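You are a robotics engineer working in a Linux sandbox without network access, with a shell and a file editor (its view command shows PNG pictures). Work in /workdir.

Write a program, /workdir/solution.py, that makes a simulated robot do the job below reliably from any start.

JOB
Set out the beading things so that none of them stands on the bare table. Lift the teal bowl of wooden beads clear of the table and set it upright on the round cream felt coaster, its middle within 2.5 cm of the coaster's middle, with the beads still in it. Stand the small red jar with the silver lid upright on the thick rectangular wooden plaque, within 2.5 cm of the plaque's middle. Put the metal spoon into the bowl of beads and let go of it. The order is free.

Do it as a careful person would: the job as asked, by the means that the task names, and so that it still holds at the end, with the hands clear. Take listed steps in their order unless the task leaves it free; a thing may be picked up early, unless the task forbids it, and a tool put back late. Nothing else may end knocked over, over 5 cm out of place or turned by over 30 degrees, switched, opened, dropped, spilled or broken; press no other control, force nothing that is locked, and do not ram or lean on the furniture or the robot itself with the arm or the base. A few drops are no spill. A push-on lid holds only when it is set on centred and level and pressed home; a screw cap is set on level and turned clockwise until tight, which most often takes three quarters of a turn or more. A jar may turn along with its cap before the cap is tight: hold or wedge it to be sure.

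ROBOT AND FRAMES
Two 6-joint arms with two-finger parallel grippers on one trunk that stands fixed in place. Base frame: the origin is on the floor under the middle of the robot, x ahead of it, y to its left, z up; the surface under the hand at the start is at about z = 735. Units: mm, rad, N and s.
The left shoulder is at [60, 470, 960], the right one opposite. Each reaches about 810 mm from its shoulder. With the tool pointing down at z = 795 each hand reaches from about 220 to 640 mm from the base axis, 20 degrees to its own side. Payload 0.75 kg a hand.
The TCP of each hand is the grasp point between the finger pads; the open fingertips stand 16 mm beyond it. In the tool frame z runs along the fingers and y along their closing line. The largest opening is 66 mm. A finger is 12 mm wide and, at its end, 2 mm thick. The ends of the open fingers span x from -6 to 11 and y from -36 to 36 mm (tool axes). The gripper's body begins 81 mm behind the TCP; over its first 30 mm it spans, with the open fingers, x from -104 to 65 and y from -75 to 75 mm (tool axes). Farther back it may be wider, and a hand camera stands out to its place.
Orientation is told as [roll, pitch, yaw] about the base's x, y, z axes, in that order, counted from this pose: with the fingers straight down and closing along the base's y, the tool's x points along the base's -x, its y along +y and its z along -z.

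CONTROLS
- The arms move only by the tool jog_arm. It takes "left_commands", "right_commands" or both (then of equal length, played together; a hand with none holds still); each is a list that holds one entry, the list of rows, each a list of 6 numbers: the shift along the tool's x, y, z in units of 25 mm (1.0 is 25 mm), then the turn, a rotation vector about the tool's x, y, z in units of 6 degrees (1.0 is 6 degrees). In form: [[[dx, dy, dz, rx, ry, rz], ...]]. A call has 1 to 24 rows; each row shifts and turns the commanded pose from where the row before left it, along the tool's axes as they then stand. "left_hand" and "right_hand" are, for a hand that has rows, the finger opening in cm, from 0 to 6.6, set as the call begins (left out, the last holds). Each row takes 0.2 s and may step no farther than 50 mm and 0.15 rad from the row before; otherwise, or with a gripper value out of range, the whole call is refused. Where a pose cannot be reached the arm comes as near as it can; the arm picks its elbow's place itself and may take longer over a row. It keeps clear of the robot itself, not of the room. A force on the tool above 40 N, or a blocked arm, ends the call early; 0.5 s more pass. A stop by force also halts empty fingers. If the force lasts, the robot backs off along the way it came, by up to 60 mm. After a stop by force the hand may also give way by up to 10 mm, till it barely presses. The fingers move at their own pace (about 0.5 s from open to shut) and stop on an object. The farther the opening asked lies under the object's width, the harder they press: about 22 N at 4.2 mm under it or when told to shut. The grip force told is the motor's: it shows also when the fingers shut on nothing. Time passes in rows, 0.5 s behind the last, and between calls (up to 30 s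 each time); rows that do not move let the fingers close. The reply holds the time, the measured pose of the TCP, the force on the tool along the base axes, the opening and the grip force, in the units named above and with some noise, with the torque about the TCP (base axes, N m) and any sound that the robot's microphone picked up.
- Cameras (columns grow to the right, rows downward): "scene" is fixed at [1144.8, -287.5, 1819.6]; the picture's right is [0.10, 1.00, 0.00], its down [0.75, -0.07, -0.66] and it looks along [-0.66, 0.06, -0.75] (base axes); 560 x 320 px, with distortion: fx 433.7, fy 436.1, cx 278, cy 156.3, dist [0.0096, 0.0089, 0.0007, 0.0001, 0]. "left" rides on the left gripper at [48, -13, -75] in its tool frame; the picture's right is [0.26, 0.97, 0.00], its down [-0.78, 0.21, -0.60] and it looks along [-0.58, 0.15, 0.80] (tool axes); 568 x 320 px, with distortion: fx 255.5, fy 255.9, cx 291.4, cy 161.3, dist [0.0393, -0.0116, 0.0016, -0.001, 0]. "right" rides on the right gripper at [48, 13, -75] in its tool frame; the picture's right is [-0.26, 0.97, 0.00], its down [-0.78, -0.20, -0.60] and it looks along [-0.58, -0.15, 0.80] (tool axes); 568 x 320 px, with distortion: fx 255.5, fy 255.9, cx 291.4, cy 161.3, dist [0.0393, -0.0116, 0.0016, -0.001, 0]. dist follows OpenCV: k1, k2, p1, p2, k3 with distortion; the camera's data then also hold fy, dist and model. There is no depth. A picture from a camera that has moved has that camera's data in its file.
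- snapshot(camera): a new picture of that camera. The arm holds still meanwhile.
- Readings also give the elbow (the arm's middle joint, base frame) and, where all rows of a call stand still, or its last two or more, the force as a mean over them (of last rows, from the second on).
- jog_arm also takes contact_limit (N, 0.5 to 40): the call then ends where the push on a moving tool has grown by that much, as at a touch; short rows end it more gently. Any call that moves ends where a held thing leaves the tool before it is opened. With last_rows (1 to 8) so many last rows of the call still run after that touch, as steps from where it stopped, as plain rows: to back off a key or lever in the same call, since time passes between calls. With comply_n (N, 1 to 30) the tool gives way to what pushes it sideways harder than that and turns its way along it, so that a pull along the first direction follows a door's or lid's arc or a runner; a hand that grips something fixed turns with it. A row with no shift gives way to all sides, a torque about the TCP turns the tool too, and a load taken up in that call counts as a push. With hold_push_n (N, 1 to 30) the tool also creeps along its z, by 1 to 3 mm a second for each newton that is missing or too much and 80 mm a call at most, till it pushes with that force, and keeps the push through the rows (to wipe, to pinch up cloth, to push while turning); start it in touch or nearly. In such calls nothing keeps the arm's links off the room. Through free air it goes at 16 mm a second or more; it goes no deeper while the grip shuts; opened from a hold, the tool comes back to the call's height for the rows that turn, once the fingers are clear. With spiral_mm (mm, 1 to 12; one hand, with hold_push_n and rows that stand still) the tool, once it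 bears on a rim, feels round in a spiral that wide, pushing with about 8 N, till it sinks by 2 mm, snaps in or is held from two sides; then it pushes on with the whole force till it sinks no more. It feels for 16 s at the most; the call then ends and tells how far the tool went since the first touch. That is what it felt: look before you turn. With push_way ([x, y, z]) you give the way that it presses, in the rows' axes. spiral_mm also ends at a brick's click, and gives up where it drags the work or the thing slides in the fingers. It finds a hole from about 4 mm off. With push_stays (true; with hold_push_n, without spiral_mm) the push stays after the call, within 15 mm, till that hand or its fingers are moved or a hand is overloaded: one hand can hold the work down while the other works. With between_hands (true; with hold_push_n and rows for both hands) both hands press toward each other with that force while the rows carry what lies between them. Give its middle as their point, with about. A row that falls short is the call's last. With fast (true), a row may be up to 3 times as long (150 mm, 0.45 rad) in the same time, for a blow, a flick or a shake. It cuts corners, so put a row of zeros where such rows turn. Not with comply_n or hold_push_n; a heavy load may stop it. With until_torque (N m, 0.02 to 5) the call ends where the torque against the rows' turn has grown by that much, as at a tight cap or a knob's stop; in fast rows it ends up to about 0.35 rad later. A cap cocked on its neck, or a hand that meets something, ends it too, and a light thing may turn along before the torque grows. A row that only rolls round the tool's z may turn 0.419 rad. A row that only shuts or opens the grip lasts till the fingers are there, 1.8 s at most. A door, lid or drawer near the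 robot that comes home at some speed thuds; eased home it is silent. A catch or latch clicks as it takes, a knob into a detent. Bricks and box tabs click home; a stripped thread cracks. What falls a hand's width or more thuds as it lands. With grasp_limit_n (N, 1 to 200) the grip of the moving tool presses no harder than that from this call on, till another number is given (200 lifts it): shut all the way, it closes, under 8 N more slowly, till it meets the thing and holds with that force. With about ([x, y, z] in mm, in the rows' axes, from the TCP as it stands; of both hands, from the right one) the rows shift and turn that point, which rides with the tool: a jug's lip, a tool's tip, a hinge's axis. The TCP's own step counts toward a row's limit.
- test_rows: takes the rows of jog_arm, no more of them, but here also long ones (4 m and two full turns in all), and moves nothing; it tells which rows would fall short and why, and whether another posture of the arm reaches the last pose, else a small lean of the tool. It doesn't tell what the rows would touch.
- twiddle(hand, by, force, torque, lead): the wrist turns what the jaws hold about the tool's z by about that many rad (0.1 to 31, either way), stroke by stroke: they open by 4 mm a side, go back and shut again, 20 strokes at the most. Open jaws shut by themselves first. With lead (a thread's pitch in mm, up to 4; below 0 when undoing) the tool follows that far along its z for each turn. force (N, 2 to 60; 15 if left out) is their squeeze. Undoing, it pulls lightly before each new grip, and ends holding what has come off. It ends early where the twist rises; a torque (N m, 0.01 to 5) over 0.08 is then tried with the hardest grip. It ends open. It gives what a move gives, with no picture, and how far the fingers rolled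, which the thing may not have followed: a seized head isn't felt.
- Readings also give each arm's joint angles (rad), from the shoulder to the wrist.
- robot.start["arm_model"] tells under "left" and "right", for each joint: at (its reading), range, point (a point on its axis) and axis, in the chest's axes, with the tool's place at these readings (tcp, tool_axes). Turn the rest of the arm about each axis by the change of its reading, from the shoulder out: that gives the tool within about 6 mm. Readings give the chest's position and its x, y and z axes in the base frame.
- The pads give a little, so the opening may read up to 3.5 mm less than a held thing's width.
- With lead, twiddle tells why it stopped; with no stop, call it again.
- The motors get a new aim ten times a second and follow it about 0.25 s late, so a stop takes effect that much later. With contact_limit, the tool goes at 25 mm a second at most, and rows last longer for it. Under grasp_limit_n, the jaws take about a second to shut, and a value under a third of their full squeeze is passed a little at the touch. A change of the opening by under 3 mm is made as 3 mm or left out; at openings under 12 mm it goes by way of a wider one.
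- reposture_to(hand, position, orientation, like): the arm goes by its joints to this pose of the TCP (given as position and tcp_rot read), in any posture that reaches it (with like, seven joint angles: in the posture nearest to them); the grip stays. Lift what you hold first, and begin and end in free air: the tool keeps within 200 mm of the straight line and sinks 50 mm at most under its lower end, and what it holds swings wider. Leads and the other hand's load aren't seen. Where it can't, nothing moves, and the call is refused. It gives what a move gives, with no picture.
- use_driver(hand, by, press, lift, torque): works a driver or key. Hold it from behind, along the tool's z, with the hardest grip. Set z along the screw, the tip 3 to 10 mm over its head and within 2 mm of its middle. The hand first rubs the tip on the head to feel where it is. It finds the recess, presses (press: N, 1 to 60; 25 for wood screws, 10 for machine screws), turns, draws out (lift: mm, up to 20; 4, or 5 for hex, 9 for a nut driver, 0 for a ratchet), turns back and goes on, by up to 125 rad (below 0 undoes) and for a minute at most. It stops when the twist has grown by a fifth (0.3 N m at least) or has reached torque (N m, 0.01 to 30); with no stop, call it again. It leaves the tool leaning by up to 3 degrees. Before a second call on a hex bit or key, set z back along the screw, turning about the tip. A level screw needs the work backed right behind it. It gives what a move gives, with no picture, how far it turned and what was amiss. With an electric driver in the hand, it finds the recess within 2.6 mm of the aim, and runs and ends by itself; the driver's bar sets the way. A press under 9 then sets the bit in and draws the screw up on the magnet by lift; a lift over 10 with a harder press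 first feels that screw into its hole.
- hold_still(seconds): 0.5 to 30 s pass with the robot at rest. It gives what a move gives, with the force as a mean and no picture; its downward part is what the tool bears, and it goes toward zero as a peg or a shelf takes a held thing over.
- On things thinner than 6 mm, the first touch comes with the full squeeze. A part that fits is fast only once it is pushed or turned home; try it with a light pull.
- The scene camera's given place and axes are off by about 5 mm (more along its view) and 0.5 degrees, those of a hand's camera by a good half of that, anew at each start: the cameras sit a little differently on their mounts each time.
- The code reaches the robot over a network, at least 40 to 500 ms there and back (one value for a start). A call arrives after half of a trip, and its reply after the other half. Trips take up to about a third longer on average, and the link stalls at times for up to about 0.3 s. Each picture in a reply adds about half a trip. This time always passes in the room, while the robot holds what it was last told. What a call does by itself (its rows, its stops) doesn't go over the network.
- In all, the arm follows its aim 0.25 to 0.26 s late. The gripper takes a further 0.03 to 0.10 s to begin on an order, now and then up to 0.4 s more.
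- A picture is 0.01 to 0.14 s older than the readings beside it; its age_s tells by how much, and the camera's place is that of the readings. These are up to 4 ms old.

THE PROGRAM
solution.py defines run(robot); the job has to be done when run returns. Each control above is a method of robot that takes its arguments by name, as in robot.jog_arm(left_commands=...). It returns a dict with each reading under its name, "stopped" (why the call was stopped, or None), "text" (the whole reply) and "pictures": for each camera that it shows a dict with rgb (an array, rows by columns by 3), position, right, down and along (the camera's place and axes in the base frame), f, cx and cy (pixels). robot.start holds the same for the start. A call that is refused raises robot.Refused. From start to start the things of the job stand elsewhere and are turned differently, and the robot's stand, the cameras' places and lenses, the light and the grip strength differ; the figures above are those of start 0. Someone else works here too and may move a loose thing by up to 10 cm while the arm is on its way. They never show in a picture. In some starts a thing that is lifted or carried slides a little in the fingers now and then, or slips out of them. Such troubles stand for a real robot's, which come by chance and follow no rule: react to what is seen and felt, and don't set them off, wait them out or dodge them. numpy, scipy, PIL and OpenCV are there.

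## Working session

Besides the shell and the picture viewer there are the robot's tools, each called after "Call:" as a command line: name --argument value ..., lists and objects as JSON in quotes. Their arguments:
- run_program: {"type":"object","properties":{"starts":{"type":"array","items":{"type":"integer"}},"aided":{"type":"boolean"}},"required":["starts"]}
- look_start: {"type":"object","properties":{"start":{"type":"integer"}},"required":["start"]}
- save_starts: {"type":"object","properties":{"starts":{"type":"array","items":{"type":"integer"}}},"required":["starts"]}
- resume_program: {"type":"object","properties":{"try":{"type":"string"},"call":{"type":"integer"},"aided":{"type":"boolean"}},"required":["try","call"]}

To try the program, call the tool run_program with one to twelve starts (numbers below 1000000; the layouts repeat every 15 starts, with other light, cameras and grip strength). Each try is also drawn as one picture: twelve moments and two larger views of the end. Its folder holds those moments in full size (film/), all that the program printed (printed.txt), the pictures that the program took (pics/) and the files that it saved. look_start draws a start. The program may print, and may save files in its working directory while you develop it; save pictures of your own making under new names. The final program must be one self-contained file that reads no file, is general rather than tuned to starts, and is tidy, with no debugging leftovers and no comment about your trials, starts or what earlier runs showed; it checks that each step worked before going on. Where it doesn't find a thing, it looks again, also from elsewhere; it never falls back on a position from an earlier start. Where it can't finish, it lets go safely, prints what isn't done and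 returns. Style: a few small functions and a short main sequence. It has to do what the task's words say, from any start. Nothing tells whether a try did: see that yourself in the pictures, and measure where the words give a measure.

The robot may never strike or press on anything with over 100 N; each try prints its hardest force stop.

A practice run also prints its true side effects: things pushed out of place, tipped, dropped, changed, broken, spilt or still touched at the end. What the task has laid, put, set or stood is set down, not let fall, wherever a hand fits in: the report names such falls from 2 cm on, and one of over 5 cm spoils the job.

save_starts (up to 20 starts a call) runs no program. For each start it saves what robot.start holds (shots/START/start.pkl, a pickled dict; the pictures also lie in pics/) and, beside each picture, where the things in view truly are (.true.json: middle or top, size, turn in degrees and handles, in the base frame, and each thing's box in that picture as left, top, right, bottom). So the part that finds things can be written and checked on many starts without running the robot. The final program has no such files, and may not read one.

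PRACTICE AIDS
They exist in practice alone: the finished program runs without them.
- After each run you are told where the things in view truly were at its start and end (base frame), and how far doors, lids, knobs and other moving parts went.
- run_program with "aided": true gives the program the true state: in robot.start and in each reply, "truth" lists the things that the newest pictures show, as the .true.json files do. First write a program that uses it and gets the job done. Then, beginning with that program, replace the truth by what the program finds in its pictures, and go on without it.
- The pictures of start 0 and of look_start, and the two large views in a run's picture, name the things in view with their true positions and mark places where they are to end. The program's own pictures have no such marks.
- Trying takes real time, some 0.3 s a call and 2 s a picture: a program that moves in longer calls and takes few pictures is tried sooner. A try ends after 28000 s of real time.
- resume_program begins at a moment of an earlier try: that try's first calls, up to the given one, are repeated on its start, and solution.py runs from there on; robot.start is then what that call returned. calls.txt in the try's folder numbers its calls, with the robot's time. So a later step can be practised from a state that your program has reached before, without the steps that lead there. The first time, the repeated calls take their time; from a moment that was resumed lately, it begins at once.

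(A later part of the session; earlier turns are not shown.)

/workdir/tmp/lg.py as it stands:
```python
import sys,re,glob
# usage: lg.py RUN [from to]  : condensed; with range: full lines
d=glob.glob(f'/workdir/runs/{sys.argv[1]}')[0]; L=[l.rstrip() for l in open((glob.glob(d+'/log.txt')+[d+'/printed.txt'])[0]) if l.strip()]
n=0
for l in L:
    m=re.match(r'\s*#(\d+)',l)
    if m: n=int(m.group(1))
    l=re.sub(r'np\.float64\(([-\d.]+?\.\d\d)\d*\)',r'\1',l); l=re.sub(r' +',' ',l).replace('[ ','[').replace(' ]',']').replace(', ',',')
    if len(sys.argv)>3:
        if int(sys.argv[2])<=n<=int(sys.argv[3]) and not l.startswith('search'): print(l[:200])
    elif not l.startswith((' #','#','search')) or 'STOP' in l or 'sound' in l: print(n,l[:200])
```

```bash
cd /workdir; python tmp/sm.py 028 | cut -c1-250
```

```text
028_start0 calls 278 Fmax 24 jar 9 bowl 11 spoon 22 
  jar/r1 pl:1.08[4,-1] ja:0.87[4,8] ja:0.79[4,6] <<32 MOVED coaster [447.0,-295.0,741.0] [418.0,-341.0,741.0] 2.0 1.0>> grasp-2 <<44 Trying again: TEST: jar laid down>> 
  Fjar/r5 pl:1.18[6,0] Fj:0.96[1,2] Fj:0.99[0,1] grasp+1 put-0 ja:0.91[5,9] 
  bowl/r1 co:0.87[5,-8] bo:0.96[0,-6] bo:1.01[0,-4] grasp+1 put-1 bo:0.92[1,-3] 
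  spoon/r2 bo:0.98[3,-3] sp:1.39[-7,-3] sp:1.37[-5,-8] grasp+2 put-5 ha:0.57
028_start3 calls 592 Fmax 32 jar 6 bowl 2 spoon 17 
  jar/r7 pl:1.13[0,5] ja:0.94[3,4] ja:0.97[1,3] grasp-2 <<43 Trying again: TEST: jar laid down>> 
  Fjar/r3* Fj:0.98[8,2] Fj:0.91[3,4] grasp-1 put-2 Fj:0.95[5,8] 
  Fjar/r2285 
  bowl/r1 co:0.83[9,-7] bo:0.99[4,6] bo:0.91[3,7] grasp-0 put-9 bo:0.92[5,1] 
  Fjar/r4* Fj:0.95[6,9] Fj:1.01[3,8] grasp-3 put-2 Fj:1.0[4,3] 
  Fjar/r16 pl:1.11[4,1] Fj:0.97[3,20] Fj:1.01[-1,18] grasp-0 put-3 ja:0.83[6,8] 
  bowl/r0 bo:0.97[7,3] bo:0.95[3,2] grasp-1 put-6 bo:0.91[4,2] 
  spoon/l6* sp:1.31[5,-2] sp:1.27[4,3] grasp+3 put+3 
  spoon/r2 bo:0.99[5,10] sp:1.46[4,18] sp:1.43[2,14] grasp-0 put-6 ha:0.68
028_start5 calls 859 Fmax 27 jar 5 bowl 3 spoon 166 
  jar/r2 pl:1.14[-5,1] ja:0.87[-4,14] ja:0.92[-1,8] grasp-2 <<43 Trying again: TEST: jar laid down>> 
  Fjar/r3* Fj:0.5[-12,5] Fj:0.49[-8,1] <<61 Trying again: the fallen jar is not where it should be>> 
  Fjar/r4* Fj:0.54[-13,3] Fj:0.56[-9,0] grasp+0 put+6 Fj:1.07[-8,6] 
  Fjar/r4* Fj:0.98[-7,4] Fj:0.98[0,-4] grasp+1 put-0 Fj:0.95[-6,0] 
  Fjar/r11 pl:1.08[17,6] Fj:0.44[-16,7] <<210 Trying again: the fallen jar is not where it should be>> 
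  Fjar/r12 pl:1.08[17,6] Fj:0.41[-16,5] <<219 Trying again: the fallen jar is not where it should be>> 
  Fjar/r10 pl:1.07[16,5] Fj:0.44[-17,7] <<228 Trying again: the fallen jar is not where it should be>> 
  Fjar/r10 pl:1.05[16,6] Fj:0.39[-16,8] <<237 Trying again: the fallen jar is not where it should be>> 
  Fjar/r4* Fj:0.47[-15,-6] <<243 Trying again: the fallen jar is not where it should be>> 
  Fjar/r10 pl:1.06[16,5] Fj:0.44[-18,7] <<252 Trying again: the fallen jar is not where it should be>> 
  Fjar/r4* Fj:0.98[-15,14] Fj:0.53[-9,7] grasp-0 put-3 Fj:1.01[7,7] 
  Fjar/r1087 pl:0.75[20,11] <<339 Trying again: the plaque is not where it should be>> 
  Fjar/r4* Fj:1.05[-8,4] Fj:0.84[-3,-8] grasp+2 put+4 Fj:1.12[-7,2] 
  Fjar/r4* Fj:1.01[-20,0] Fj:0.76[-16,-7] grasp-1 put-0 Fj:0.91[-19,3] 
  Fjar/r8 pl:0.84[-18,2] <<498 Trying again: the plaque is not where it should be>> 
  Fjar/r6 pl:0.94[-17,-9] Fj:0.51[-19,-19] Fj:0.61[-13,-20] grasp-1 put+8 ja:none <<573 Trying again: the jar is not where it should be>> 
  Fjar/r3 Fj:0.69[-14,4] Fj:0.74[-7,-2] grasp+1 put+15 ja:none <<638 Trying again: the jar is not where it should be>> 
  Fjar/r6 Fj:0.93[-18,-8] Fj:0.94[-12,-10] grasp+0 put-5 ja:0.6[-14,-10] 
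  bowl/r1 co:0.73[3,6] bo:0.88[3,1] bo:0.88[5,2] grasp+2 put-2 bo:0.9[6,6] 
  spoon/r14* sp:1.45[-6,-3] sp:1.45[-1,-8] grasp+5 put+7 <<859 Not done: spoon>>
028_start7 calls 430 Fmax 32 jar 9 bowl 8 spoon 26 
  jar/r1 pl:1.06[1,1] ja:0.85[-5,2] ja:0.94[-6,3] grasp-1 <<41 Trying again: TEST: jar laid down>> 
  Fjar/r9 pl:1.14[11,17] Fj:1.09[2,4] Fj:0.87[-2,6] grasp+1 put+11 ja:0.76[13,12] 
  jar/r2 ja:0.72[1,5] ja:0.84[-1,8] grasp+1 put+20 ja:0.8[0,6] 
  bowl/l1 co:1.0[0,0] bo:1.15[-11,-4] bo:1.09[-10,-2] grasp-1 put+5 bo:0.97[-2,3] 
  spoon/r15* sp:1.49[-4,3] sp:1.42[-1,12] grasp+6 put-1 
  spoon/r2 bo:0.98[2,4] sp:1.49[10,0] sp:1.46[7,0] grasp-1 put-5 ha:0.65
028_start8 calls 444 Fmax 30 jar 6 bowl 7 spoon 22 trace:spoon 1.14 err [3.8 -3.2] 
  jar/r1 pl:1.03[0,-4] ja:0.75[-6,0] ja:0.93[-4,-5] grasp-1 <<47 Trying again: TEST: jar laid down>> 
  Fjar/r3* Fj:1.02[-2,-1] Fj:0.66[0,-2] grasp+1 put-1 Fj:0.96[-2,1] 
  Fjar/r7 pl:1.2[-7,-7] Fj:1.01[1,-2] Fj:1.02[0,-3] grasp+1 put-3 ja:0.93[-1,-10] 
  bowl/r0 co:0.89[2,-9] bo:1.03[1,-10] bo:0.99[2,-8] grasp-0 put-1 bo:0.84[5,-1] 
  bowl/r1 bo:1.06[-8,-5] bo:0.96[-6,-3] grasp+1 put-4 bo:0.86[-5,-3] 
  spoon/l9 bo:0.9[-1,10] sp:1.38[2,11] sp:1.35[0,7] grasp-2 put-7 ha:0.73
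```

```bash
cd /workdir; python tmp/lg.py 028_start5 | grep "sight Fjar\|^[0-9]* plan\|sight jar\|sight plaque" | cut -c1-135 | head -60
```

```text
4 plan jar right 1.9 [3.88 0. 40.51] [0. -15. 0. 135. 60.] None off [0. 0. 0. 0.]
6 sight plaque [532.22 -279.67 735. 0.19] 1.14 err [-4.8 1.3] z 0.0 tyaw 17.0
8 sight jar [273.98 -401.51 735. 0.39] 0.87 err [-4. 13.5] z 0.0 tyaw 141.0
11 sight jar [277.03 -406.46 735. 0.39] 0.92 err [-1. 8.5] z 0.0 tyaw 141.0
57 plan Fjar right 3.2 [-4. 0. 25.] [0. 22.5 0. 60.39 345.] [400. -150. 735. 0.] off [0.38 4.69 0. 0.]
59 sight Fjar [308. -334.93 735. 1.04] 0.5 err [-12. 5.1] z 12.0 tyaw -26.0
61 sight Fjar [312.53 -339.23 735. 1.02] 0.49 err [-7.5 0.8] z 12.0 tyaw -26.0
69 plan Fjar right 3.9 [-4. 0. 25.] [0. 30. 0. 60.37 15.] [350. -200. 735. 0.] off [-3.71 4.07 0. 0.]
71 sight Fjar [307. -336.62 735. 1.04] 0.54 err [-13. 3.4] z 12.0 tyaw -26.0
73 sight Fjar [311.16 -340.13 735. 1.01] 0.56 err [-8.8 -0.1] z 12.0 tyaw -26.0
132 sight Fjar [345.08 -197.1 735. 0.26] 1.07 err [-7.9 5.9] z 12.0 tyaw -72.0
135 plan Fjar right 3.7 [-4. 0. 25.] [0. 0. 0. 20.87 105.] [400. -150. 735. 0.] off [-6. 3.32 0. 0.]
137 sight Fjar [346.43 -199.12 735. 0.23] 0.98 err [-6.6 3.9] z 12.0 tyaw -72.0
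139 sight Fjar [352.57 -207.18 735. 0.24] 0.98 err [-0.4 -4.2] z 12.0 tyaw -72.0
201 sight Fjar [395.7 -143.55 735. 1.83] 0.95 err [-6.3 -0.5] z 11.0 tyaw 18.0
204 plan Fjar right 11.0 [-4. 0. 25.] [0. 22.5 180. 290.09 270.] None off [-5.68 3.55 0. 0.]
207 sight plaque [553.89 -275.4 735. 0.2] 1.08 err [16.9 5.6] z 0.0 tyaw 17.0
210 sight Fjar [385.94 -136.01 735. 4.98] 0.44 err [-16.1 7.] z 11.0 tyaw 18.0
213 plan Fjar right 11.7 [-4. 0. 25.] [0. 22.5 180. 290.15 270.] None off [-0.97 3.76 0. 0.]
216 sight plaque [553.61 -275.32 735. 0.19] 1.08 err [16.6 5.7] z 0.0 tyaw 17.0
219 sight Fjar [385.81 -137.83 735. 4.99] 0.41 err [-16.2 5.2] z 11.0 tyaw 18.0
222 plan Fjar right 10.5 [-4. 0. 25.] [0. 22.5 180. 290.19 270.] None off [2.35 3.93 0. 0.]
225 sight plaque [553.25 -275.94 735. 0.2] 1.07 err [16.2 5.1] z 0.0 tyaw 17.0
228 sight Fjar [385.36 -135.63 735. 4.99] 0.44 err [-16.6 7.4] z 11.0 tyaw 18.0
231 plan Fjar right 9.5 [-4. 0. 25.] [0. 22.5 180. 290.06 270.] None off [4.79 3.97 0. 0.]
234 sight plaque [553.54 -275.32 735. 0.21] 1.05 err [16.5 5.7] z 0.0 tyaw 17.0
237 sight Fjar [386.16 -134.73 735. 4.99] 0.39 err [-15.8 8.3] z 11.0 tyaw 18.0
240 plan Fjar right 4.5 [-4. 0. 25.] [0. -7.5 0. 290.21 120.] [400. -200. 735. 0.] off [6.73 4.08 0. 0.]
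243 sight Fjar [386.57 -149.1 735. 5.02] 0.47 err [-15.4 -6.1] z 11.0 tyaw 18.0
246 plan Fjar right 9.7 [-4. 0. 25.] [0. 22.5 180. 290.17 270.] None off [6.73 4.08 0. 0.]
249 sight plaque [552.62 -275.59 735. 0.2] 1.06 err [15.6 5.4] z 0.0 tyaw 17.0
252 sight Fjar [384.42 -136.28 735. 4.99] 0.44 err [-17.6 6.7] z 11.0 tyaw 18.0
255 plan Fjar right 3.8 [-4. 0. 25.] [0. 0. 180. 290.07 195.] [400. -200. 735. 0.] off [8.19 4.13 0. 0.]
258 sight Fjar [387.21 -129.21 735. 4.99] 0.98 err [-14.8 13.8] z 11.0 tyaw 18.0
260 sight Fjar [392.58 -135.88 735. 4.96] 0.53 err [-9.4 7.1] z 11.0 tyaw 18.0
334 sight Fjar [393.07 -191.87 735. 3.42] 1.01 err [7.1 7.1] z 11.0 tyaw -70.0
336 plan Fjar right 1086.7 [-4. 0. 25.] [0. 15. 180. 21.39 270.] None off [6.68 4.44 0. 0.]
339 sight plaque [556.72 -270.36 735. 0.23] 0.75 err [19.7 10.6] z 0.0 tyaw 17.0
342 plan Fjar right 4.3 [-4. 0. 25.] [0. 7.5 180. 21.57 195.] [400. -200. 735. 0.] off [6.68 4.44 0. 0.]
345 sight Fjar [377.49 -194.96 735. 0.28] 1.05 err [-8.5 4.] z 11.0 tyaw -70.0
348 sight Fjar [383.03 -206.85 735. 0.27] 0.84 err [-3. -7.9] z 11.0 tyaw -70.0
415 sight Fjar [394.74 -204.23 735. 3.42] 1.12 err [-7.3 1.8] z 10.0 tyaw 110.0
417 plan Fjar right 3.6 [-4. 0. 25.] [0. 7.5 0. 16.37 330.] [350. -200. 735. 0.] off [5.56 4.48 0. 0.]
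419 sight Fjar [382.45 -205.99 735. 0.29] 1.01 err [-19.5 0.] z 10.0 tyaw 110.0
421 sight Fjar [386.28 -212.61 735. 0.3] 0.76 err [-15.7 -6.6] z 10.0 tyaw 110.0
492 sight Fjar [344.82 -204.7 735. 5.73] 0.91 err [-19.2 3.3] z 6.0 tyaw 63.0
495 plan Fjar right 7.6 [-4. 0. 25.] [0. 37.5 180. 330.81 120.] None off [4.59 4.55 0. 0.]
498 sight plaque [518.46 -279.26 735. 0.26] 0.84 err [-18.5 1.7] z 0.0 tyaw 17.0
501 plan Fjar right 6.0 [-4. 0. 25.] [0. -37.5 0. 330.71 120.] None off [4.59 4.55 0. 0.]
504 sight plaque [520.45 -289.8 735. 0.2] 0.94 err [-16.6 -8.8] z 0.0 tyaw 17.0
507 sight Fjar [345.24 -227.27 735. 5.74] 0.51 err [-18.8 -19.3] z 6.0 tyaw 63.0
510 sight Fjar [350.86 -227.96 735. 5.71] 0.61 err [-13.1 -20.] z 6.0 tyaw 63.0
573 sight jar None 0.0
576 plan Fjar right 3.3 [-4. 0. 25.] [0. 30. 180. 309.61 270.] None off [2.75 1.85 0. 0.]
579 sight Fjar [516.44 -269.39 751. 5.02] 0.69 err [-13.6 3.6] z 0.0 tyaw -128.0
581 sight Fjar [522.85 -275.3 751. 4.91] 0.74 err [-7.2 -2.3] z 0.0 tyaw -128.0
638 sight jar None 0.0
640 plan Fjar right 5.9 [-4. 0. 25.] [0. 45. 180. 277.89 120.] None off [2.51 1.57 0. 0.]
643 sight Fjar [491.62 -289.73 751. 4.75] 0.93 err [-18.4 -7.7] z 9.0 tyaw -175.0
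645 sight Fjar [497.64 -292.53 751. 4.75] 0.94 err [-12.4 -10.5] z 9.0 tyaw -175.0
```

```bash
cd /workdir; ls; wc -l dev/*.py; cat dev/p0_head.py dev/p1_vision.py
```

```text
dev
dev_v1
dev_v2
dev_v3
dev_v4
dev_v5
pics
runs
shots
solution.py
start0
tmp
    7 dev/build.py
   28 dev/p0_head.py
  221 dev/p1_vision.py
  245 dev/p2_plan.py
  398 dev/p3_job.py
  110 dev/p9_dev.py
 1009 total
"""Set out the beading things: jar on the plaque, bowl on the coaster, spoon in the bowl.

Units are mm and rad, in the base frame.
A hand pose is (x, y, z, roll, pitch, yaw): straight down, then pitched, rolled and yawed.
A thing's place is (x, y, z, yaw) of the middle of its foot.
"""
from collections import namedtuple
from contextlib import suppress
from copy import copy

import cv2
import numpy as np
from scipy.spatial.transform import Rotation

TABLE = 735.0
SHOULDER = {"left": np.array([60.0, 470.0, 960.0]), "right": np.array([60.0, -470.0, 960.0])}
rad = np.radians


def wrap(angle):
    return (angle + np.pi) % (2 * np.pi) - np.pi


def apart(a, b):
    """Level distance between two places or poses."""
    return float(np.hypot(a[0] - b[0], a[1] - b[1]))


# ---------------------------------------------------------------- seeing

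def ring(radius, z, count=24, start=0.0, end=360.0):
    angles = rad(start + (end - start) * (np.arange(count) + 0.5) / count)
    return np.c_[radius * np.cos(angles), radius * np.sin(angles), np.full(count, z)]


def disc(radius, z):
    return np.vstack([ring(radius, z, 12), ring(0.6 * radius, z, 8), ring(0.2 * radius, z, 3)])


def line(a, b, count=8):
    return np.linspace(a, b, count)


def frame(x, y, z):
    corners = [(x, y, z), (-x, y, z), (-x, -y, z), (x, -y, z), (x, y, z)]
    return [line(a, b, 10)[1:-1] for a, b in zip(corners, corners[1:])]


def mirrored(points):
    return [points, points * [1, -1, 1]]


def lying(points):
    """Points of the jar as they lie when it has fallen, with its foot toward x."""
    return points[:, ::-1] * [-1, 1, 1] + [33, 0, 25]


# A thing's look in its own axes. period: the turn that brings it back to itself (0: round, x toward the camera);
# mark: a cue that has to show near its middle, and the height of that; outlines with their weight;
# patches: (cue, points, weight); the scores that count as seen: least anywhere, faint where it is expected.
Look = namedtuple("Look", "period mark outlines weight patches least faint")
STEM = line((18, 0, 8), (-66, 0, 6), 16)
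ROUND_SPOON = np.vstack([*mirrored(STEM + [0, 13, 0]), ring(1, 1, 10, -130, 130) * [34, 23, 8] + [46, 0, 0],
                         line((-78, 0, 5), (-90, 0, 5), 5)])
ROUND_PLAQUE = np.vstack(frame(76, 58, 8))
LOOKS = {
    "bowl": Look(0, ("wood", 22), [ring(69, 56, 40, 80, 280), ring(67, 56, 24, -80, 80)], 0.8,
                 [("wood", disc(24, 22), 0.3), ("wood", ring(58, 50), -0.3), ("teal", ring(62, 53), 0.3),
                  ("teal", ring(78, 56, 16, 90, 270), -0.2)], 0.7, 0.55),
    "coaster": Look(0, ("pink", 12), [ring(50, 12, 40)], 0.8,
                    [("pink", disc(22, 12), 0.5), ("pink", ring(44, 12), -0.5), ("thin", ring(42, 12), -0.3),
                     ("plain", ring(44, 12), 0.1)], 0.65, 0.55),
    "jar": Look(0, ("red", 45), [ring(26, 66, 32), ring(26, 55, 8, -70, 70), ring(24.5, 0, 8, -70, 70),
                                 *mirrored(line((0, 25, 4), (0, 25, 30), 4))], 0.9,
                [("red", np.vstack([ring(24, z, 7, -65, 65) for z in (8, 25, 42, 49)]), 0.4),
                 ("red", disc(18, 66), -0.15), ("red", ring(38, 0, 9, -70, 70), -0.3),
                 ("plain", ring(38, 0, 9, -70, 70), 0.1)], 0.6, 0.5),
    "fallen jar": Look(2 * np.pi, ("red", 35), [*(lying(ring(r, z, 10, -70, 70)) for r, z in ((26, 66), (26, 55), (24.5, 0))),
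                                                *mirrored(lying(line((0, 25, 4), (0, 25, 62), 12)))], 0.9,
                       [("red", lying(np.vstack([ring(24, z, 7, -65, 65) for z in (5, 12, 25, 42, 49)])), 0.5),
                        ("red", lying(ring(26, 62, 7, -65, 65)), -0.3), ("red", ring(50, 20), -0.5)], 0.6, 0.5),
    "plaque": Look(np.pi, ("tan", 16), frame(59, 41.5, 16), 0.8,
                   [("tan", np.vstack([disc(20, 16), *frame(50, 33, 16)]), 0.4),
                    ("wood", ROUND_PLAQUE, -0.3), ("plain", ROUND_PLAQUE, 0.2)], 0.9, 0.85),
    "spoon": Look(2 * np.pi, ("thin", 8), [ring(1, 1, 20, -150, 150) * [24, 14, 10] + [46, 0, 0],
                                           *mirrored(line((18, 2.2, 8), (-66, 4.2, 6), 16))], 0.6,
                  [("thin", STEM, 0.4), ("metal", disc(1, 1) * [20, 11, 7] + [46, 0, 0], 0.4),
                   ("thin", ROUND_SPOON, -0.8), ("plain", ROUND_SPOON, 0.3)], 1.0, 0.88),
    "handle": Look(2 * np.pi, None, [line((80, 0, 32), (-6, 0, 67), 24)], 1.0, [], 0.4, 0.4),
    "caddy": Look(0, None, [ring(156, 157, 48, 70, 290)], 0.8,
                  [("dark", ring(155, 157, 48, 70, 290), 0.4), ("dark", ring(170, 157, 40, 70, 290), -0.4),
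                   ("thin", ring(144, 157, 40, 70, 290), 0.2), ("thin", ring(173, 157, 40, 70, 290), -0.2),
                   ("dark", np.vstack([disc(100, 130), disc(110, 30)]), 0.2),
                   ("dark", ring(190, 10, 12, -70, 70), -0.2)], 0.6, 0.25),
}


def ramp(values, low, high):
    return np.clip((values - low) / (high - low), 0, 1)


def blur(image, sigma):
    return cv2.GaussianBlur(image, (0, 0), sigma)


def square(size):
    return np.ones((int(size) | 1,) * 2, np.uint8)


def sample(image, pixels):
    return cv2.remap(image, pixels, None, cv2.INTER_LINEAR)


class View:
    """One picture, turned into maps of colour cues (relative to the table's colour) and of edge directions."""

    def __init__(self, picture, fingertips=None):
        self.camera, self.fingertips = picture, fingertips
        self.pixel = (picture["position"][2] - TABLE) / picture["f"] * 1.25
        logs = np.log(blur(picture["rgb"].astype(np.float32), 0.7) + 8)
        light = logs.mean(2)
        r, g, b = np.moveaxis(logs - np.median(logs[light > np.percentile(light, 75)], 0), 2, 0)
        red, blue, light = r - g, b - g, (r + g + b) / 3
        self.hidden = hidden = self.big_dark_things(light < -1.35)
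        shade = cv2.morphologyEx(light, cv2.MORPH_BLACKHAT, square(36 / self.pixel))
        fine = square(max(5, 14 / self.pixel))
        thin = cv2.morphologyEx(light, cv2.MORPH_CLOSE, fine) - cv2.morphologyEx(light, cv2.MORPH_OPEN, fine)
        cues = {
            "wood": ramp(-blue, 0.1, 0.24) * ramp(red, 0.0, 0.1) * ramp(red, 0.5, 0.38),
            "tan": ramp(red - blue, 0.05, 0.4) * ramp(-blue, 0.02, 0.1) * ramp(light, -1.1, -0.8),
            "teal": ramp(-red, 0.0, 0.12),
            "red": ramp(red, 0.06, 0.3) * ramp(blue, -0.28, -0.16) * ramp(light, -0.1, -0.4),
            "pink": ramp(red, 0.1, 0.22) * ramp(abs(blue), 0.25, 0.15) * ramp(light, -0.9, -0.6),
            "plain": ramp(abs(red), 0.25, 0.15) * ramp(abs(blue), 0.3, 0.2) * ramp(light, -1.1, -0.8),
            "metal": ramp(shade, 0.15, 0.6) * ramp(np.hypot(red, blue), 0.45, 0.3),
            "thin": ramp(thin, 0.06, 0.35),
        }
        self.cues = {name: blur((cue * ~hidden).astype(np.float32), 0.6) for name, cue in cues.items()}
        self.cues["dark"] = blur(ramp(-light, 0.4, 1.0), 0.6)
        dx, dy = (cv2.Sobel(logs, -1, *order, scale=1 / 8) for order in ((1, 0), (0, 1)))
        xx, yy, xy = ((a * b).mean(2) for a, b in ((dx, dx), (dy, dy), (dx, dy)))
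        gain = (~hidden | (fingertips is None)) / (xx + yy + 0.025 ** 2)
        self.edges = blur(np.dstack([yy - xx, -2 * xy]) * gain[..., None], 1.0)

    @staticmethod
    def big_dark_things(dark):
        """The robot's own parts and the caddy, which hide what lies behind them."""
        solid = cv2.morphologyEx(dark.astype(np.uint8), cv2.MORPH_OPEN, square(5))
        _, labels, stats, _ = cv2.connectedComponentsWithStats(solid)
        big = (stats[:, cv2.CC_STAT_AREA] > 2000)[labels] & (solid > 0)
        return cv2.dilate(big.astype(np.uint8), square(7)) > 0

    def blanked(self, cylinders):
        """The view without what the upright cylinders (place, radius, height) cover."""
        keep = np.ones(self.hidden.shape, np.float32)
        for place, radius, height in cylinders:
            points = self.project(np.vstack([ring(0.85 * radius, 0), ring(radius + 5, height)]) + place[:3])
            cv2.fillConvexPoly(keep, cv2.convexHull(points.astype(np.int32)), 0)
        view = copy(self)
        view.edges, view.cues = self.edges * keep[..., None], {name: cue * keep for name, cue in self.cues.items()}
        return view

    def project(self, points):
        camera = self.camera
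        x, y, z = np.moveaxis((points - camera["position"]) @ np.array(
            [camera["right"], camera["down"], camera["along"]]).T, -1, 0)
        x, y = (np.clip(v / np.maximum(z, 1), -1.6, 1.6) for v in (x, y))
        k1, k2, p1, p2, k3 = camera.get("dist", (0,) * 5)
        r = x * x + y * y
        gain = 1 + r * (k1 + r * (k2 + r * k3))
        u = camera["cx"] + camera["f"] * (x * gain + 2 * p1 * x * y + p2 * (r + 2 * x * x))
        v = camera["cy"] + camera.get("fy", camera["f"]) * (y * gain + p1 * (r + 2 * y * y) + 2 * p2 * x * y)
        return np.stack([u, v], -1).astype(np.float32)

    def pixels(self, look, points, fits):
        """Where the points show for each fit (x, y, z, yaw, and the hand's unknown lean about x and y)."""
        toward = self.camera["position"][:2] - fits[:, :2]
        yaw = fits[:, 3:4] if look.period else np.arctan2(toward[:, 1:], toward[:, :1])
        x, y, z = points.T
        world = fits[:, None, :3] + np.stack([x * np.cos(yaw) - y * np.sin(yaw), x * np.sin(yaw) + y * np.cos(yaw),
                                              z + 0 * yaw], -1)
        if self.fingertips is not None:
            world += np.cross((fits[:, [4, 5, 5]] * [1, 1, 0])[:, None], world - self.fingertips)
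        return self.project(world)

    def match(self, look, fits):
        """How well the picture shows the look at each fit."""
        along = []
        for outline in look.outlines:
            pixels = self.pixels(look, outline, fits)
            du, dv = np.moveaxis(np.gradient(pixels, axis=1), -1, 0)
            way = np.stack([du * du - dv * dv, 2 * du * dv], -1) / (du * du + dv * dv + 1e-6)[..., None]
            along.append((sample(self.edges, pixels) * way).sum(-1))
        score = look.weight * np.hstack(along).mean(1)
        for cue, points, weight in look.patches:
            score += weight * sample(self.cues[cue], self.pixels(look, points, fits)).mean(1)
        return score

    def find(self, look, spots, z, yaws=None):
        """The best place of the look at or near the spots (x, y), and its score."""
        if look.mark:
            cue, height = look.mark
            marks = cv2.dilate(self.cues[cue], square(24 / self.pixel))
            parts = np.array_split(np.c_[spots, np.full(len(spots), z + height)], len(spots) // 9000 + 1)
            spots = spots[np.hstack([sample(marks, self.project(part[None]))[0] for part in parts]) > 0.2]
        fits = np.c_[spots, np.full(len(spots), z), np.zeros((len(spots), 3))]
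        if yaws is None:
            yaws = np.arange(0, look.period, rad(9)) if look.period else [0.0]
        fits = np.vstack([fits + [0, 0, 0, yaw, 0, 0] for yaw in yaws])
        if not len(fits):
            return None, 0.0
        scores = np.concatenate([self.match(look, part) for part in np.array_split(fits, len(fits) // 4000 + 1)])
        found = []
        for _ in range(4):
            best = fits[scores.argmax()]
            found.append(self.refine(look, best))
            scores[(np.hypot(*(fits - best)[:, :2].T) < 12) & (abs(wrap(fits[:, 3] - best[3])) < 1)] = -9
        return max(found, key=lambda result: result[1])

    def near(self, name, place, reach):
        """The thing's best place within reach of an expected one, and its score."""
        look = LOOKS[name]
        yaws = place[3] + rad(np.arange(-20, 21, 5)) if look.period else None
        found, score = self.find(look, grid(place, reach, reach, 3), place[2], yaws)
        if found is None or name == "jar" and self.find(LOOKS["fallen jar"], grid(found, 24, 24, 4), place[2])[1] > score:
            return None, 0.0
        return np.r_[found[:2], place[2], found[3] if look.period else place[3]], score

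    def refine(self, look, fit):
        """Shrinking random search round a fit. A hand camera's height and lean are only roughly known."""
        doubt = np.array([4.0, 0.05, 0.05]) * (self.fingertips is not None)
        spread = np.array([4, 4, doubt[0], 0.07, *doubt[1:] * 0.6])
        random, prior = np.random.default_rng(0), fit[[2, 4, 5]]
        for _ in range(14):
            fits = fit + spread * random.normal(size=(200, 6))
            scores = self.match(look, fits) - 0.012 * (((fits[:, [2, 4, 5]] - prior) / (doubt + 1e-9)) ** 2).sum(1)
            elite = fits[np.argsort(-scores)[:12]]
            fit, spread = elite.mean(0), 0.5 * spread + 0.6 * elite.std(0)
        return fit[:4], float(scores.max())


def grid(centre, half_x, half_y, step):
    x, y = np.meshgrid(np.arange(-half_x, half_x + 1, step), np.arange(-half_y, half_y + 1, step))
    return np.c_[x.ravel(), y.ravel()] + centre[:2]


WORKTOP = grid(np.array([480.0, 0.0]), 260, 560, 4)
```

```bash
cd /workdir; cat dev/p2_plan.py
```

```text
# ---------------------------------------------------------------- planning

# Upright cylinders (radius, height) that enclose each thing. "handle" is the spoon's end on the bowl's rim.
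BULK = {
    "jar": [(27, 66)], "bowl": [(70, 56)], "coaster": [(50, 12)], "plaque": [(72, 16)], "spoon": [(70, 14)],
    "fallen jar": [(42, 52)], "handle": [(28, 82)], "caddy": [(160, 162), (145, 225), (50, 385)],
}
# Balls (x, y, z, radius) that enclose the hand, in tool axes.
FINGER = [(0, -3, -5, 10), (0, 7, -35, 17), (0, 17, -65, 22)]  # y counts outward from its pad
BODY = ([(x, y, -101, 22) for x in (-15, 15) for y in (-55, 0, 55)]
        + [(48, 0, -90, 27), (-50, 0, -105, 32), (-80, 0, -110, 32), (0, 0, -150, 42), (0, 0, -200, 48)])


def tool_axes(poses):
    angles = np.asarray(poses, float)[..., [5, 3, 4]]
    turn = Rotation.from_euler("ZXY", angles.reshape(-1, 3)).as_matrix()
    return turn.reshape(angles.shape[:-1] + (3, 3)) * [-1, 1, -1]


def shifted(poses, shift):
    return poses + np.concatenate([shift, np.zeros_like(shift)], -1)


def raised(poses, height):
    return shifted(poses, np.array([0.0, 0.0, height]))


def backed(poses, distance):
    """The poses drawn back along the fingers."""
    return shifted(poses, -distance * tool_axes(poses)[..., 2])


def viewpoint(poses, place, height):
    """The poses raised, and turned about the wrist so that the hand's camera has the thing at the place in view."""
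    wrist = backed(raised(poses, height), 200)
    x, y, z = np.moveaxis(place[:3] + [0, 0, 20] - wrist[..., :3], -1, 0)
    cos, sin = np.cos(poses[..., 5]), np.sin(poses[..., 5])
    wrist[..., 3] = np.arctan2(y * cos - x * sin, -z)
    wrist[..., 4] = rad(7) - np.arctan2(x * cos + y * sin, np.hypot(y * cos - x * sin, z))
    return backed(wrist, (wrist - raised(poses, height))[..., 2:3] / tool_axes(wrist)[..., 2:, 2])


# A hand pose in a thing's own axes, a handicap against choosing it, the fingers' opening and the range of widths held.
Grip = namedtuple("Grip", "pose handicap opening held")
# How each thing is handled. rest: its (x, y, z, tip) on its base; balls: its bulk in its own axes.
Handling = namedtuple("Handling", "base grips rest balls")
HANDLING = {
    "jar": Handling(
        "plaque",
        [Grip(backed(np.array([0, 0, 55, 0, pitch, 0]), -15), 8 * (pitch + 0.2) ** 2, 66, (42, 56))
         for pitch in rad(np.arange(-45, 1, 7.5))],
        (0, 0, 16, 0), [(0, 0, 22, 30), (0, 0, 45, 30)]),
    "fallen jar": Handling(
        "plaque",
        [Grip(np.array([-4, 0, 25, 0, pitch, yaw]), 0, 66, (42, 56))
         for pitch in rad(np.arange(-60, 46, 7.5)) for yaw in (0, np.pi)],
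        (-25, 0, 49, rad(90)), [(-11, 0, 25, 30), (11, 0, 25, 30)]),
    "bowl": Handling(
        "coaster",
        [Grip(np.array([0, -s * 64, 43, s * rad(16), pitch, 0]), 12 * pitch ** 2, 50, (1.5, 9))
         for s in (-1, 1) for pitch in rad([-24, -12, 0, 12, 24])],
        (0, 0, 12, 0), [(42 * np.cos(a), 42 * np.sin(a), 32, 32) for a in rad(np.arange(0, 360, 45))]),
    "spoon": Handling(
        "bowl",  # the lower finger of a rolled hand is set nearer, to get under the stem
        [Grip(backed(np.array([x, 8 * roll * np.cos(yaw), 0, roll, pitch, yaw]), 16),
              25 * roll ** 2 + 4 * pitch ** 2 + abs(x + 18) / 25 + yaw / 6, 32, (0.8, 14))
         for x in (-28, -18, -8, 2) for roll in rad(np.arange(-40, 41, 8))
         for pitch in rad(np.arange(-54, 55, 9)) for yaw in (0, np.pi)],
        (-25, 0, 38, rad(22)), [(x, 0, 10, 14) for x in (-58, -20, 20, 56)]),
}
YAWS = rad(np.arange(0, 360, 15))
INFEASIBLE = 1000.0
# Shut fingertips set into the spoon's head, to draw it nearer.
DRAGS = [Grip(backed(np.array([46, 0, 7, 0, pitch, yaw]), 9), 4 * pitch ** 2, 0, None)
         for pitch in rad([-54, -45, -36, -27, 27, 36, 45, 54]) for yaw in YAWS]
RANDOM = np.random.default_rng(0)
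CARRY, HOVER = 54.0, 38.0  # heights of a load over the table and over its goal
NEAR, FAR = 58.0, 110.0  # how far the hand is raised to look
Plan = namedtuple("Plan", "cost name side grip pick_yaw put_yaw spot")


def free_spots(name, places):
    """Places in the middle of the table that are well away from the other things."""
    spots = np.array([(x, y, TABLE, 0) for x, y in grid(np.array([400.0, 0.0]), 100, 350, 50)])
    return spots[clearance(spots[:, None, :3], 85, without(places, name)) > 0]


def holding(place, yaws, grips, rest=(0, 0, 0, 0)):
    """Hand poses [yaw, grip] that hold a thing at a place, or at its rest on a base at that place."""
    grips = np.array(grips, float).reshape(-1, 6)
    turn = Rotation.from_euler("z", np.reshape(yaws, (-1, 1))).as_matrix()
    tip = Rotation.from_euler("y", rest[3]).as_matrix()
    points = place[:3] + np.einsum("nij,gj->ngi", turn, grips[:, :3] @ tip.T + rest[:3])
    axes = (turn @ tip)[:, None] @ tool_axes(grips) * [-1, 1, -1]
    angles = Rotation.from_matrix(axes.reshape(-1, 3, 3)).as_euler("ZXY")[:, [1, 2, 0]]
    return np.concatenate([points, angles.reshape(points.shape)], -1)


def posture(side, poses, axes):
    """Elbow, wrist and the slack to each of the arm's limits (below zero: beyond it)."""
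    fingers = axes[..., 2]
    wrist = poses[..., :3] - 200 * fingers
    arm = wrist - SHOULDER[side]
    out, rise = np.hypot(arm[..., 0], arm[..., 1]), arm[..., 2]
    span = np.hypot(out, rise)
    slope = np.arctan2(rise, out) + np.arccos(np.clip((306 ** 2 + span ** 2 - 300 ** 2) / (612 * span), -1, 1))
    elbow = SHOULDER[side] + 306 * np.stack([np.cos(slope) * arm[..., 0] / out, np.cos(slope) * arm[..., 1] / out,
                                             np.sin(slope)], -1)
    forearm = (wrist - elbow) / np.linalg.norm(wrist - elbow, axis=-1, keepdims=True)
    hinge = np.cross(forearm, fingers)
    level = (hinge[..., 1] * arm[..., 0] - hinge[..., 0] * arm[..., 1]) / out
    bend = np.arctan2(level, (forearm * fingers).sum(-1))
    spin = np.arctan2((hinge * axes[..., 0]).sum(-1), (hinge * axes[..., 1]).sum(-1))
    reach = np.where(rise < 46, 302 + np.sqrt(np.maximum(300 ** 2 - (rise - 46) ** 2, 0)),
                     np.sqrt(np.maximum(604 ** 2 - rise ** 2, 0)))
    slack = [np.maximum(reach - out - 13, 0) / 9, (reach - out - 13) / 14, (out - 150) / 25, (bend - 0.25) / 0.12,
             (2.1 - bend) / 0.1, np.minimum((2.9 - abs(spin)) / 0.12, 4.5 - abs(spin))]
    return elbow, wrist, slack


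def clearance(centres, radii, places, floor=False):
    """Least gap between balls [..., ball] and the things, the robot's platform and maybe the table."""
    x, y, z = np.moveaxis(centres, -1, 0)
    gaps = [np.hypot(np.maximum(x - 160, 0), np.maximum(z - 833, 0))]
    if floor:
        gaps.append(z - TABLE)
    for name, place in places.items():
        off = np.hypot(x - place[0], y - place[1])
        gaps += [np.hypot(np.maximum(off - r, 0), np.maximum(z - place[2] - h, 0)) for r, h in BULK[name]]
    return (np.min(gaps, axis=0) - radii).min(-1)


def strain(side, poses, places, touched=(), load=(), opening=66):
    """Cost of each pose: it grows near the arm's limits and near things that are not to be touched."""
    axes = tool_axes(poses)
    elbow, wrist, slack = posture(side, poses, axes)
    others = {name: place for name, place in places.items() if name not in touched}
    fingers = [(x, way * (y + opening / 2), z, radius) for x, y, z, radius in FINGER for way in (-1, 1)]
    for balls, things, floor in ((fingers + list(load), others, False), (BODY, places, True)):
        balls = np.array(balls, float)
        centres = poses[..., None, :3] + np.einsum("...ij,bj->...bi", axes, balls[:, :3])
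        slack.append((clearance(centres, balls[:, 3], things, floor) - 4) / 14)
    slack.append((clearance(np.linspace(elbow, wrist, 5, axis=-2), 45, places) - 4) / 20)
    least = np.min(slack, axis=0)
    return 5 * np.exp(-np.maximum(slack, 0)).sum(0) + (least < 0) * INFEASIBLE * (1 - least)


def load_balls(plan):
    """The held thing's bulk in tool axes."""
    pose = plan.grip.pose
    return [(*(tool_axes(pose).T @ (ball[:3] - pose[:3])), ball[3]) for ball in HANDLING[plan.name].balls]


def without(places, *names):
    return {name: place for name, place in places.items() if name not in names}


def pick_costs(side, name, grips, places):
    """The yaws at which the thing can be taken, and the cost [yaw, grip] of that."""
    yaws = places[name][3:] if LOOKS[name].period else YAWS
    poses = holding(places[name], yaws, [grip.pose for grip in grips])
    looking = np.array([viewpoint(poses, places[name], height) for height in (NEAR, FAR)])
    taking, touched = np.array([poses, raised(poses, NEAR)]), (name, "coaster", "plaque")
    costs = np.maximum(strain(side, looking, places, touched),
                       strain(side, taking, places, touched, opening=grips[0].opening)).max(0)
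    return yaws, costs + [grip.handicap for grip in grips]


def put_costs(side, name, grips, places, spot=None):
    """The cost [yaw, grip] of setting the thing on its base, or at a spot on the table."""
    base = HANDLING[name].base
    place, rest = (places[base], HANDLING[name].rest) if spot is None else (spot, (0, 0, 0, 0))
    poses = holding(place, YAWS, grips, rest)
    stages = np.array([poses, raised(poses, NEAR), viewpoint(poses, place, NEAR)])
    costs = strain(side, stages, without(places, name, "handle"), touched=(base,) * (spot is None)).max(0)
    if base == "bowl" and spot is None:  # fingers that lean far would meet its rim
        costs += 2 * INFEASIBLE * (np.hypot(1.4 * poses[..., 3], poses[..., 4]) > rad(43))
    return costs


def choose(name, places, spots=(None,), whim=0.0):
    """The cheapest way to bring the thing to its base, or to one of the spots. A whim varies the choice."""
    grips = HANDLING[name].grips
    poses, plans = np.array([grip.pose for grip in grips]), []
    for side in SHOULDER:
        yaws, picks = pick_costs(side, name, grips, places)
        picks += whim * RANDOM.random(picks.shape)
        fit = np.argsort(picks.min(0))[:120 // len(spots) + 8]
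        for spot in spots:
            puts = put_costs(side, name, poses[fit], places, spot)
            costs = picks.min(0)[fit] + puts.min(0)
            best = costs.argmin()
            further = 0 if spot is None else apart(spot, places.get(HANDLING[name].base, spot)) / 100
            plans.append(Plan(costs[best] + further, name, side, grips[fit[best]], yaws[picks[:, fit[best]].argmin()],
                              YAWS[puts[:, best].argmin()], spot))
    return min(plans, key=lambda plan: plan.cost)


def drawn(poses):
    """The poses at the end of a drag: drawn back level, and more upright."""
    way = tool_axes(poses)[..., 2] * [1, 1, 0]
    return shifted(poses, -90 * way / np.linalg.norm(way, axis=-1, keepdims=True)) * [1, 1, 1, 1, 0.6, 1]


def choose_drag(places, whim):
    """The cheapest way to draw the spoon nearer."""
    spoon, poses, plans = places["spoon"], [grip.pose for grip in DRAGS], []
    for side in SHOULDER:
        ends = strain(side, drawn(holding(spoon, spoon[3], poses)), without(places, "spoon"), opening=0)
        costs = np.maximum(pick_costs(side, "spoon", DRAGS, places)[1], ends)[0] + whim * RANDOM.random(len(DRAGS))
        plans.append(Plan(costs.min(), "spoon", side, DRAGS[costs.argmin()], None, None, spoon))
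    return min(plans, key=lambda plan: plan.cost)


def polar(side, pose, order="XYZ"):
    """A pose as seen from the shoulder: bearing, distance, height and three angles."""
    x, y = pose[:2] - SHOULDER[side][:2]
    bearing = np.arctan2(y, x)
    turn = Rotation.from_euler("ZXY", [pose[5] - bearing, pose[3], pose[4]])
    return np.r_[bearing, np.hypot(x, y), pose[2], turn.as_euler(order)]


def between(side, start, goal, count, detour=(0, 0, 0), keep_level=False):
    """Poses from start to goal that swing round the shoulder, with a detour in bearing, distance and height."""
    order, share = "ZXY" if keep_level else "XYZ", np.linspace(0, 1, count + 1)[:, None]
    path = (1 - share) * polar(side, start, order) + share * polar(side, goal, order)
    bearing, distance, z = (path[:, :3] + np.minimum(1, 4 * np.minimum(share, 1 - share)) * detour).T
    yaw, roll, pitch = Rotation.from_euler(order, path[:, 3:]).as_euler("ZXY").T
    x, y = SHOULDER[side][:2]
    return np.c_[x + distance * np.cos(bearing), y + distance * np.sin(bearing), z, roll, pitch, yaw + bearing]


def route(side, start, goal, places, load=None):
    """The easiest free path. A load, given by its plan, is kept low, so that it cannot fall far."""
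    detours = np.array([(swing, out, up) for swing in (0, -0.25, 0.25) for out in (0, -50, 50, -100, 100, -160)
                        for up in (0, 20, 45, 90, 140)])
    keep_level = load is not None and load.name != "spoon"
    paths = np.array([between(side, start, goal, 16, detour, keep_level) for detour in detours])
    if load:
        costs = strain(side, paths[:, 1:-1], without(places, load.name, "handle"), load=load_balls(load))
    else:
        costs = strain(side, paths[:, 1:-1], places)
    fuss = abs(detours - [0, 0, 0 if load else 20]) @ [6, 0.015, 0.15 if load else 0.01]
    return paths[(costs.max(1) + costs.mean(1) + fuss).argmin()]
```

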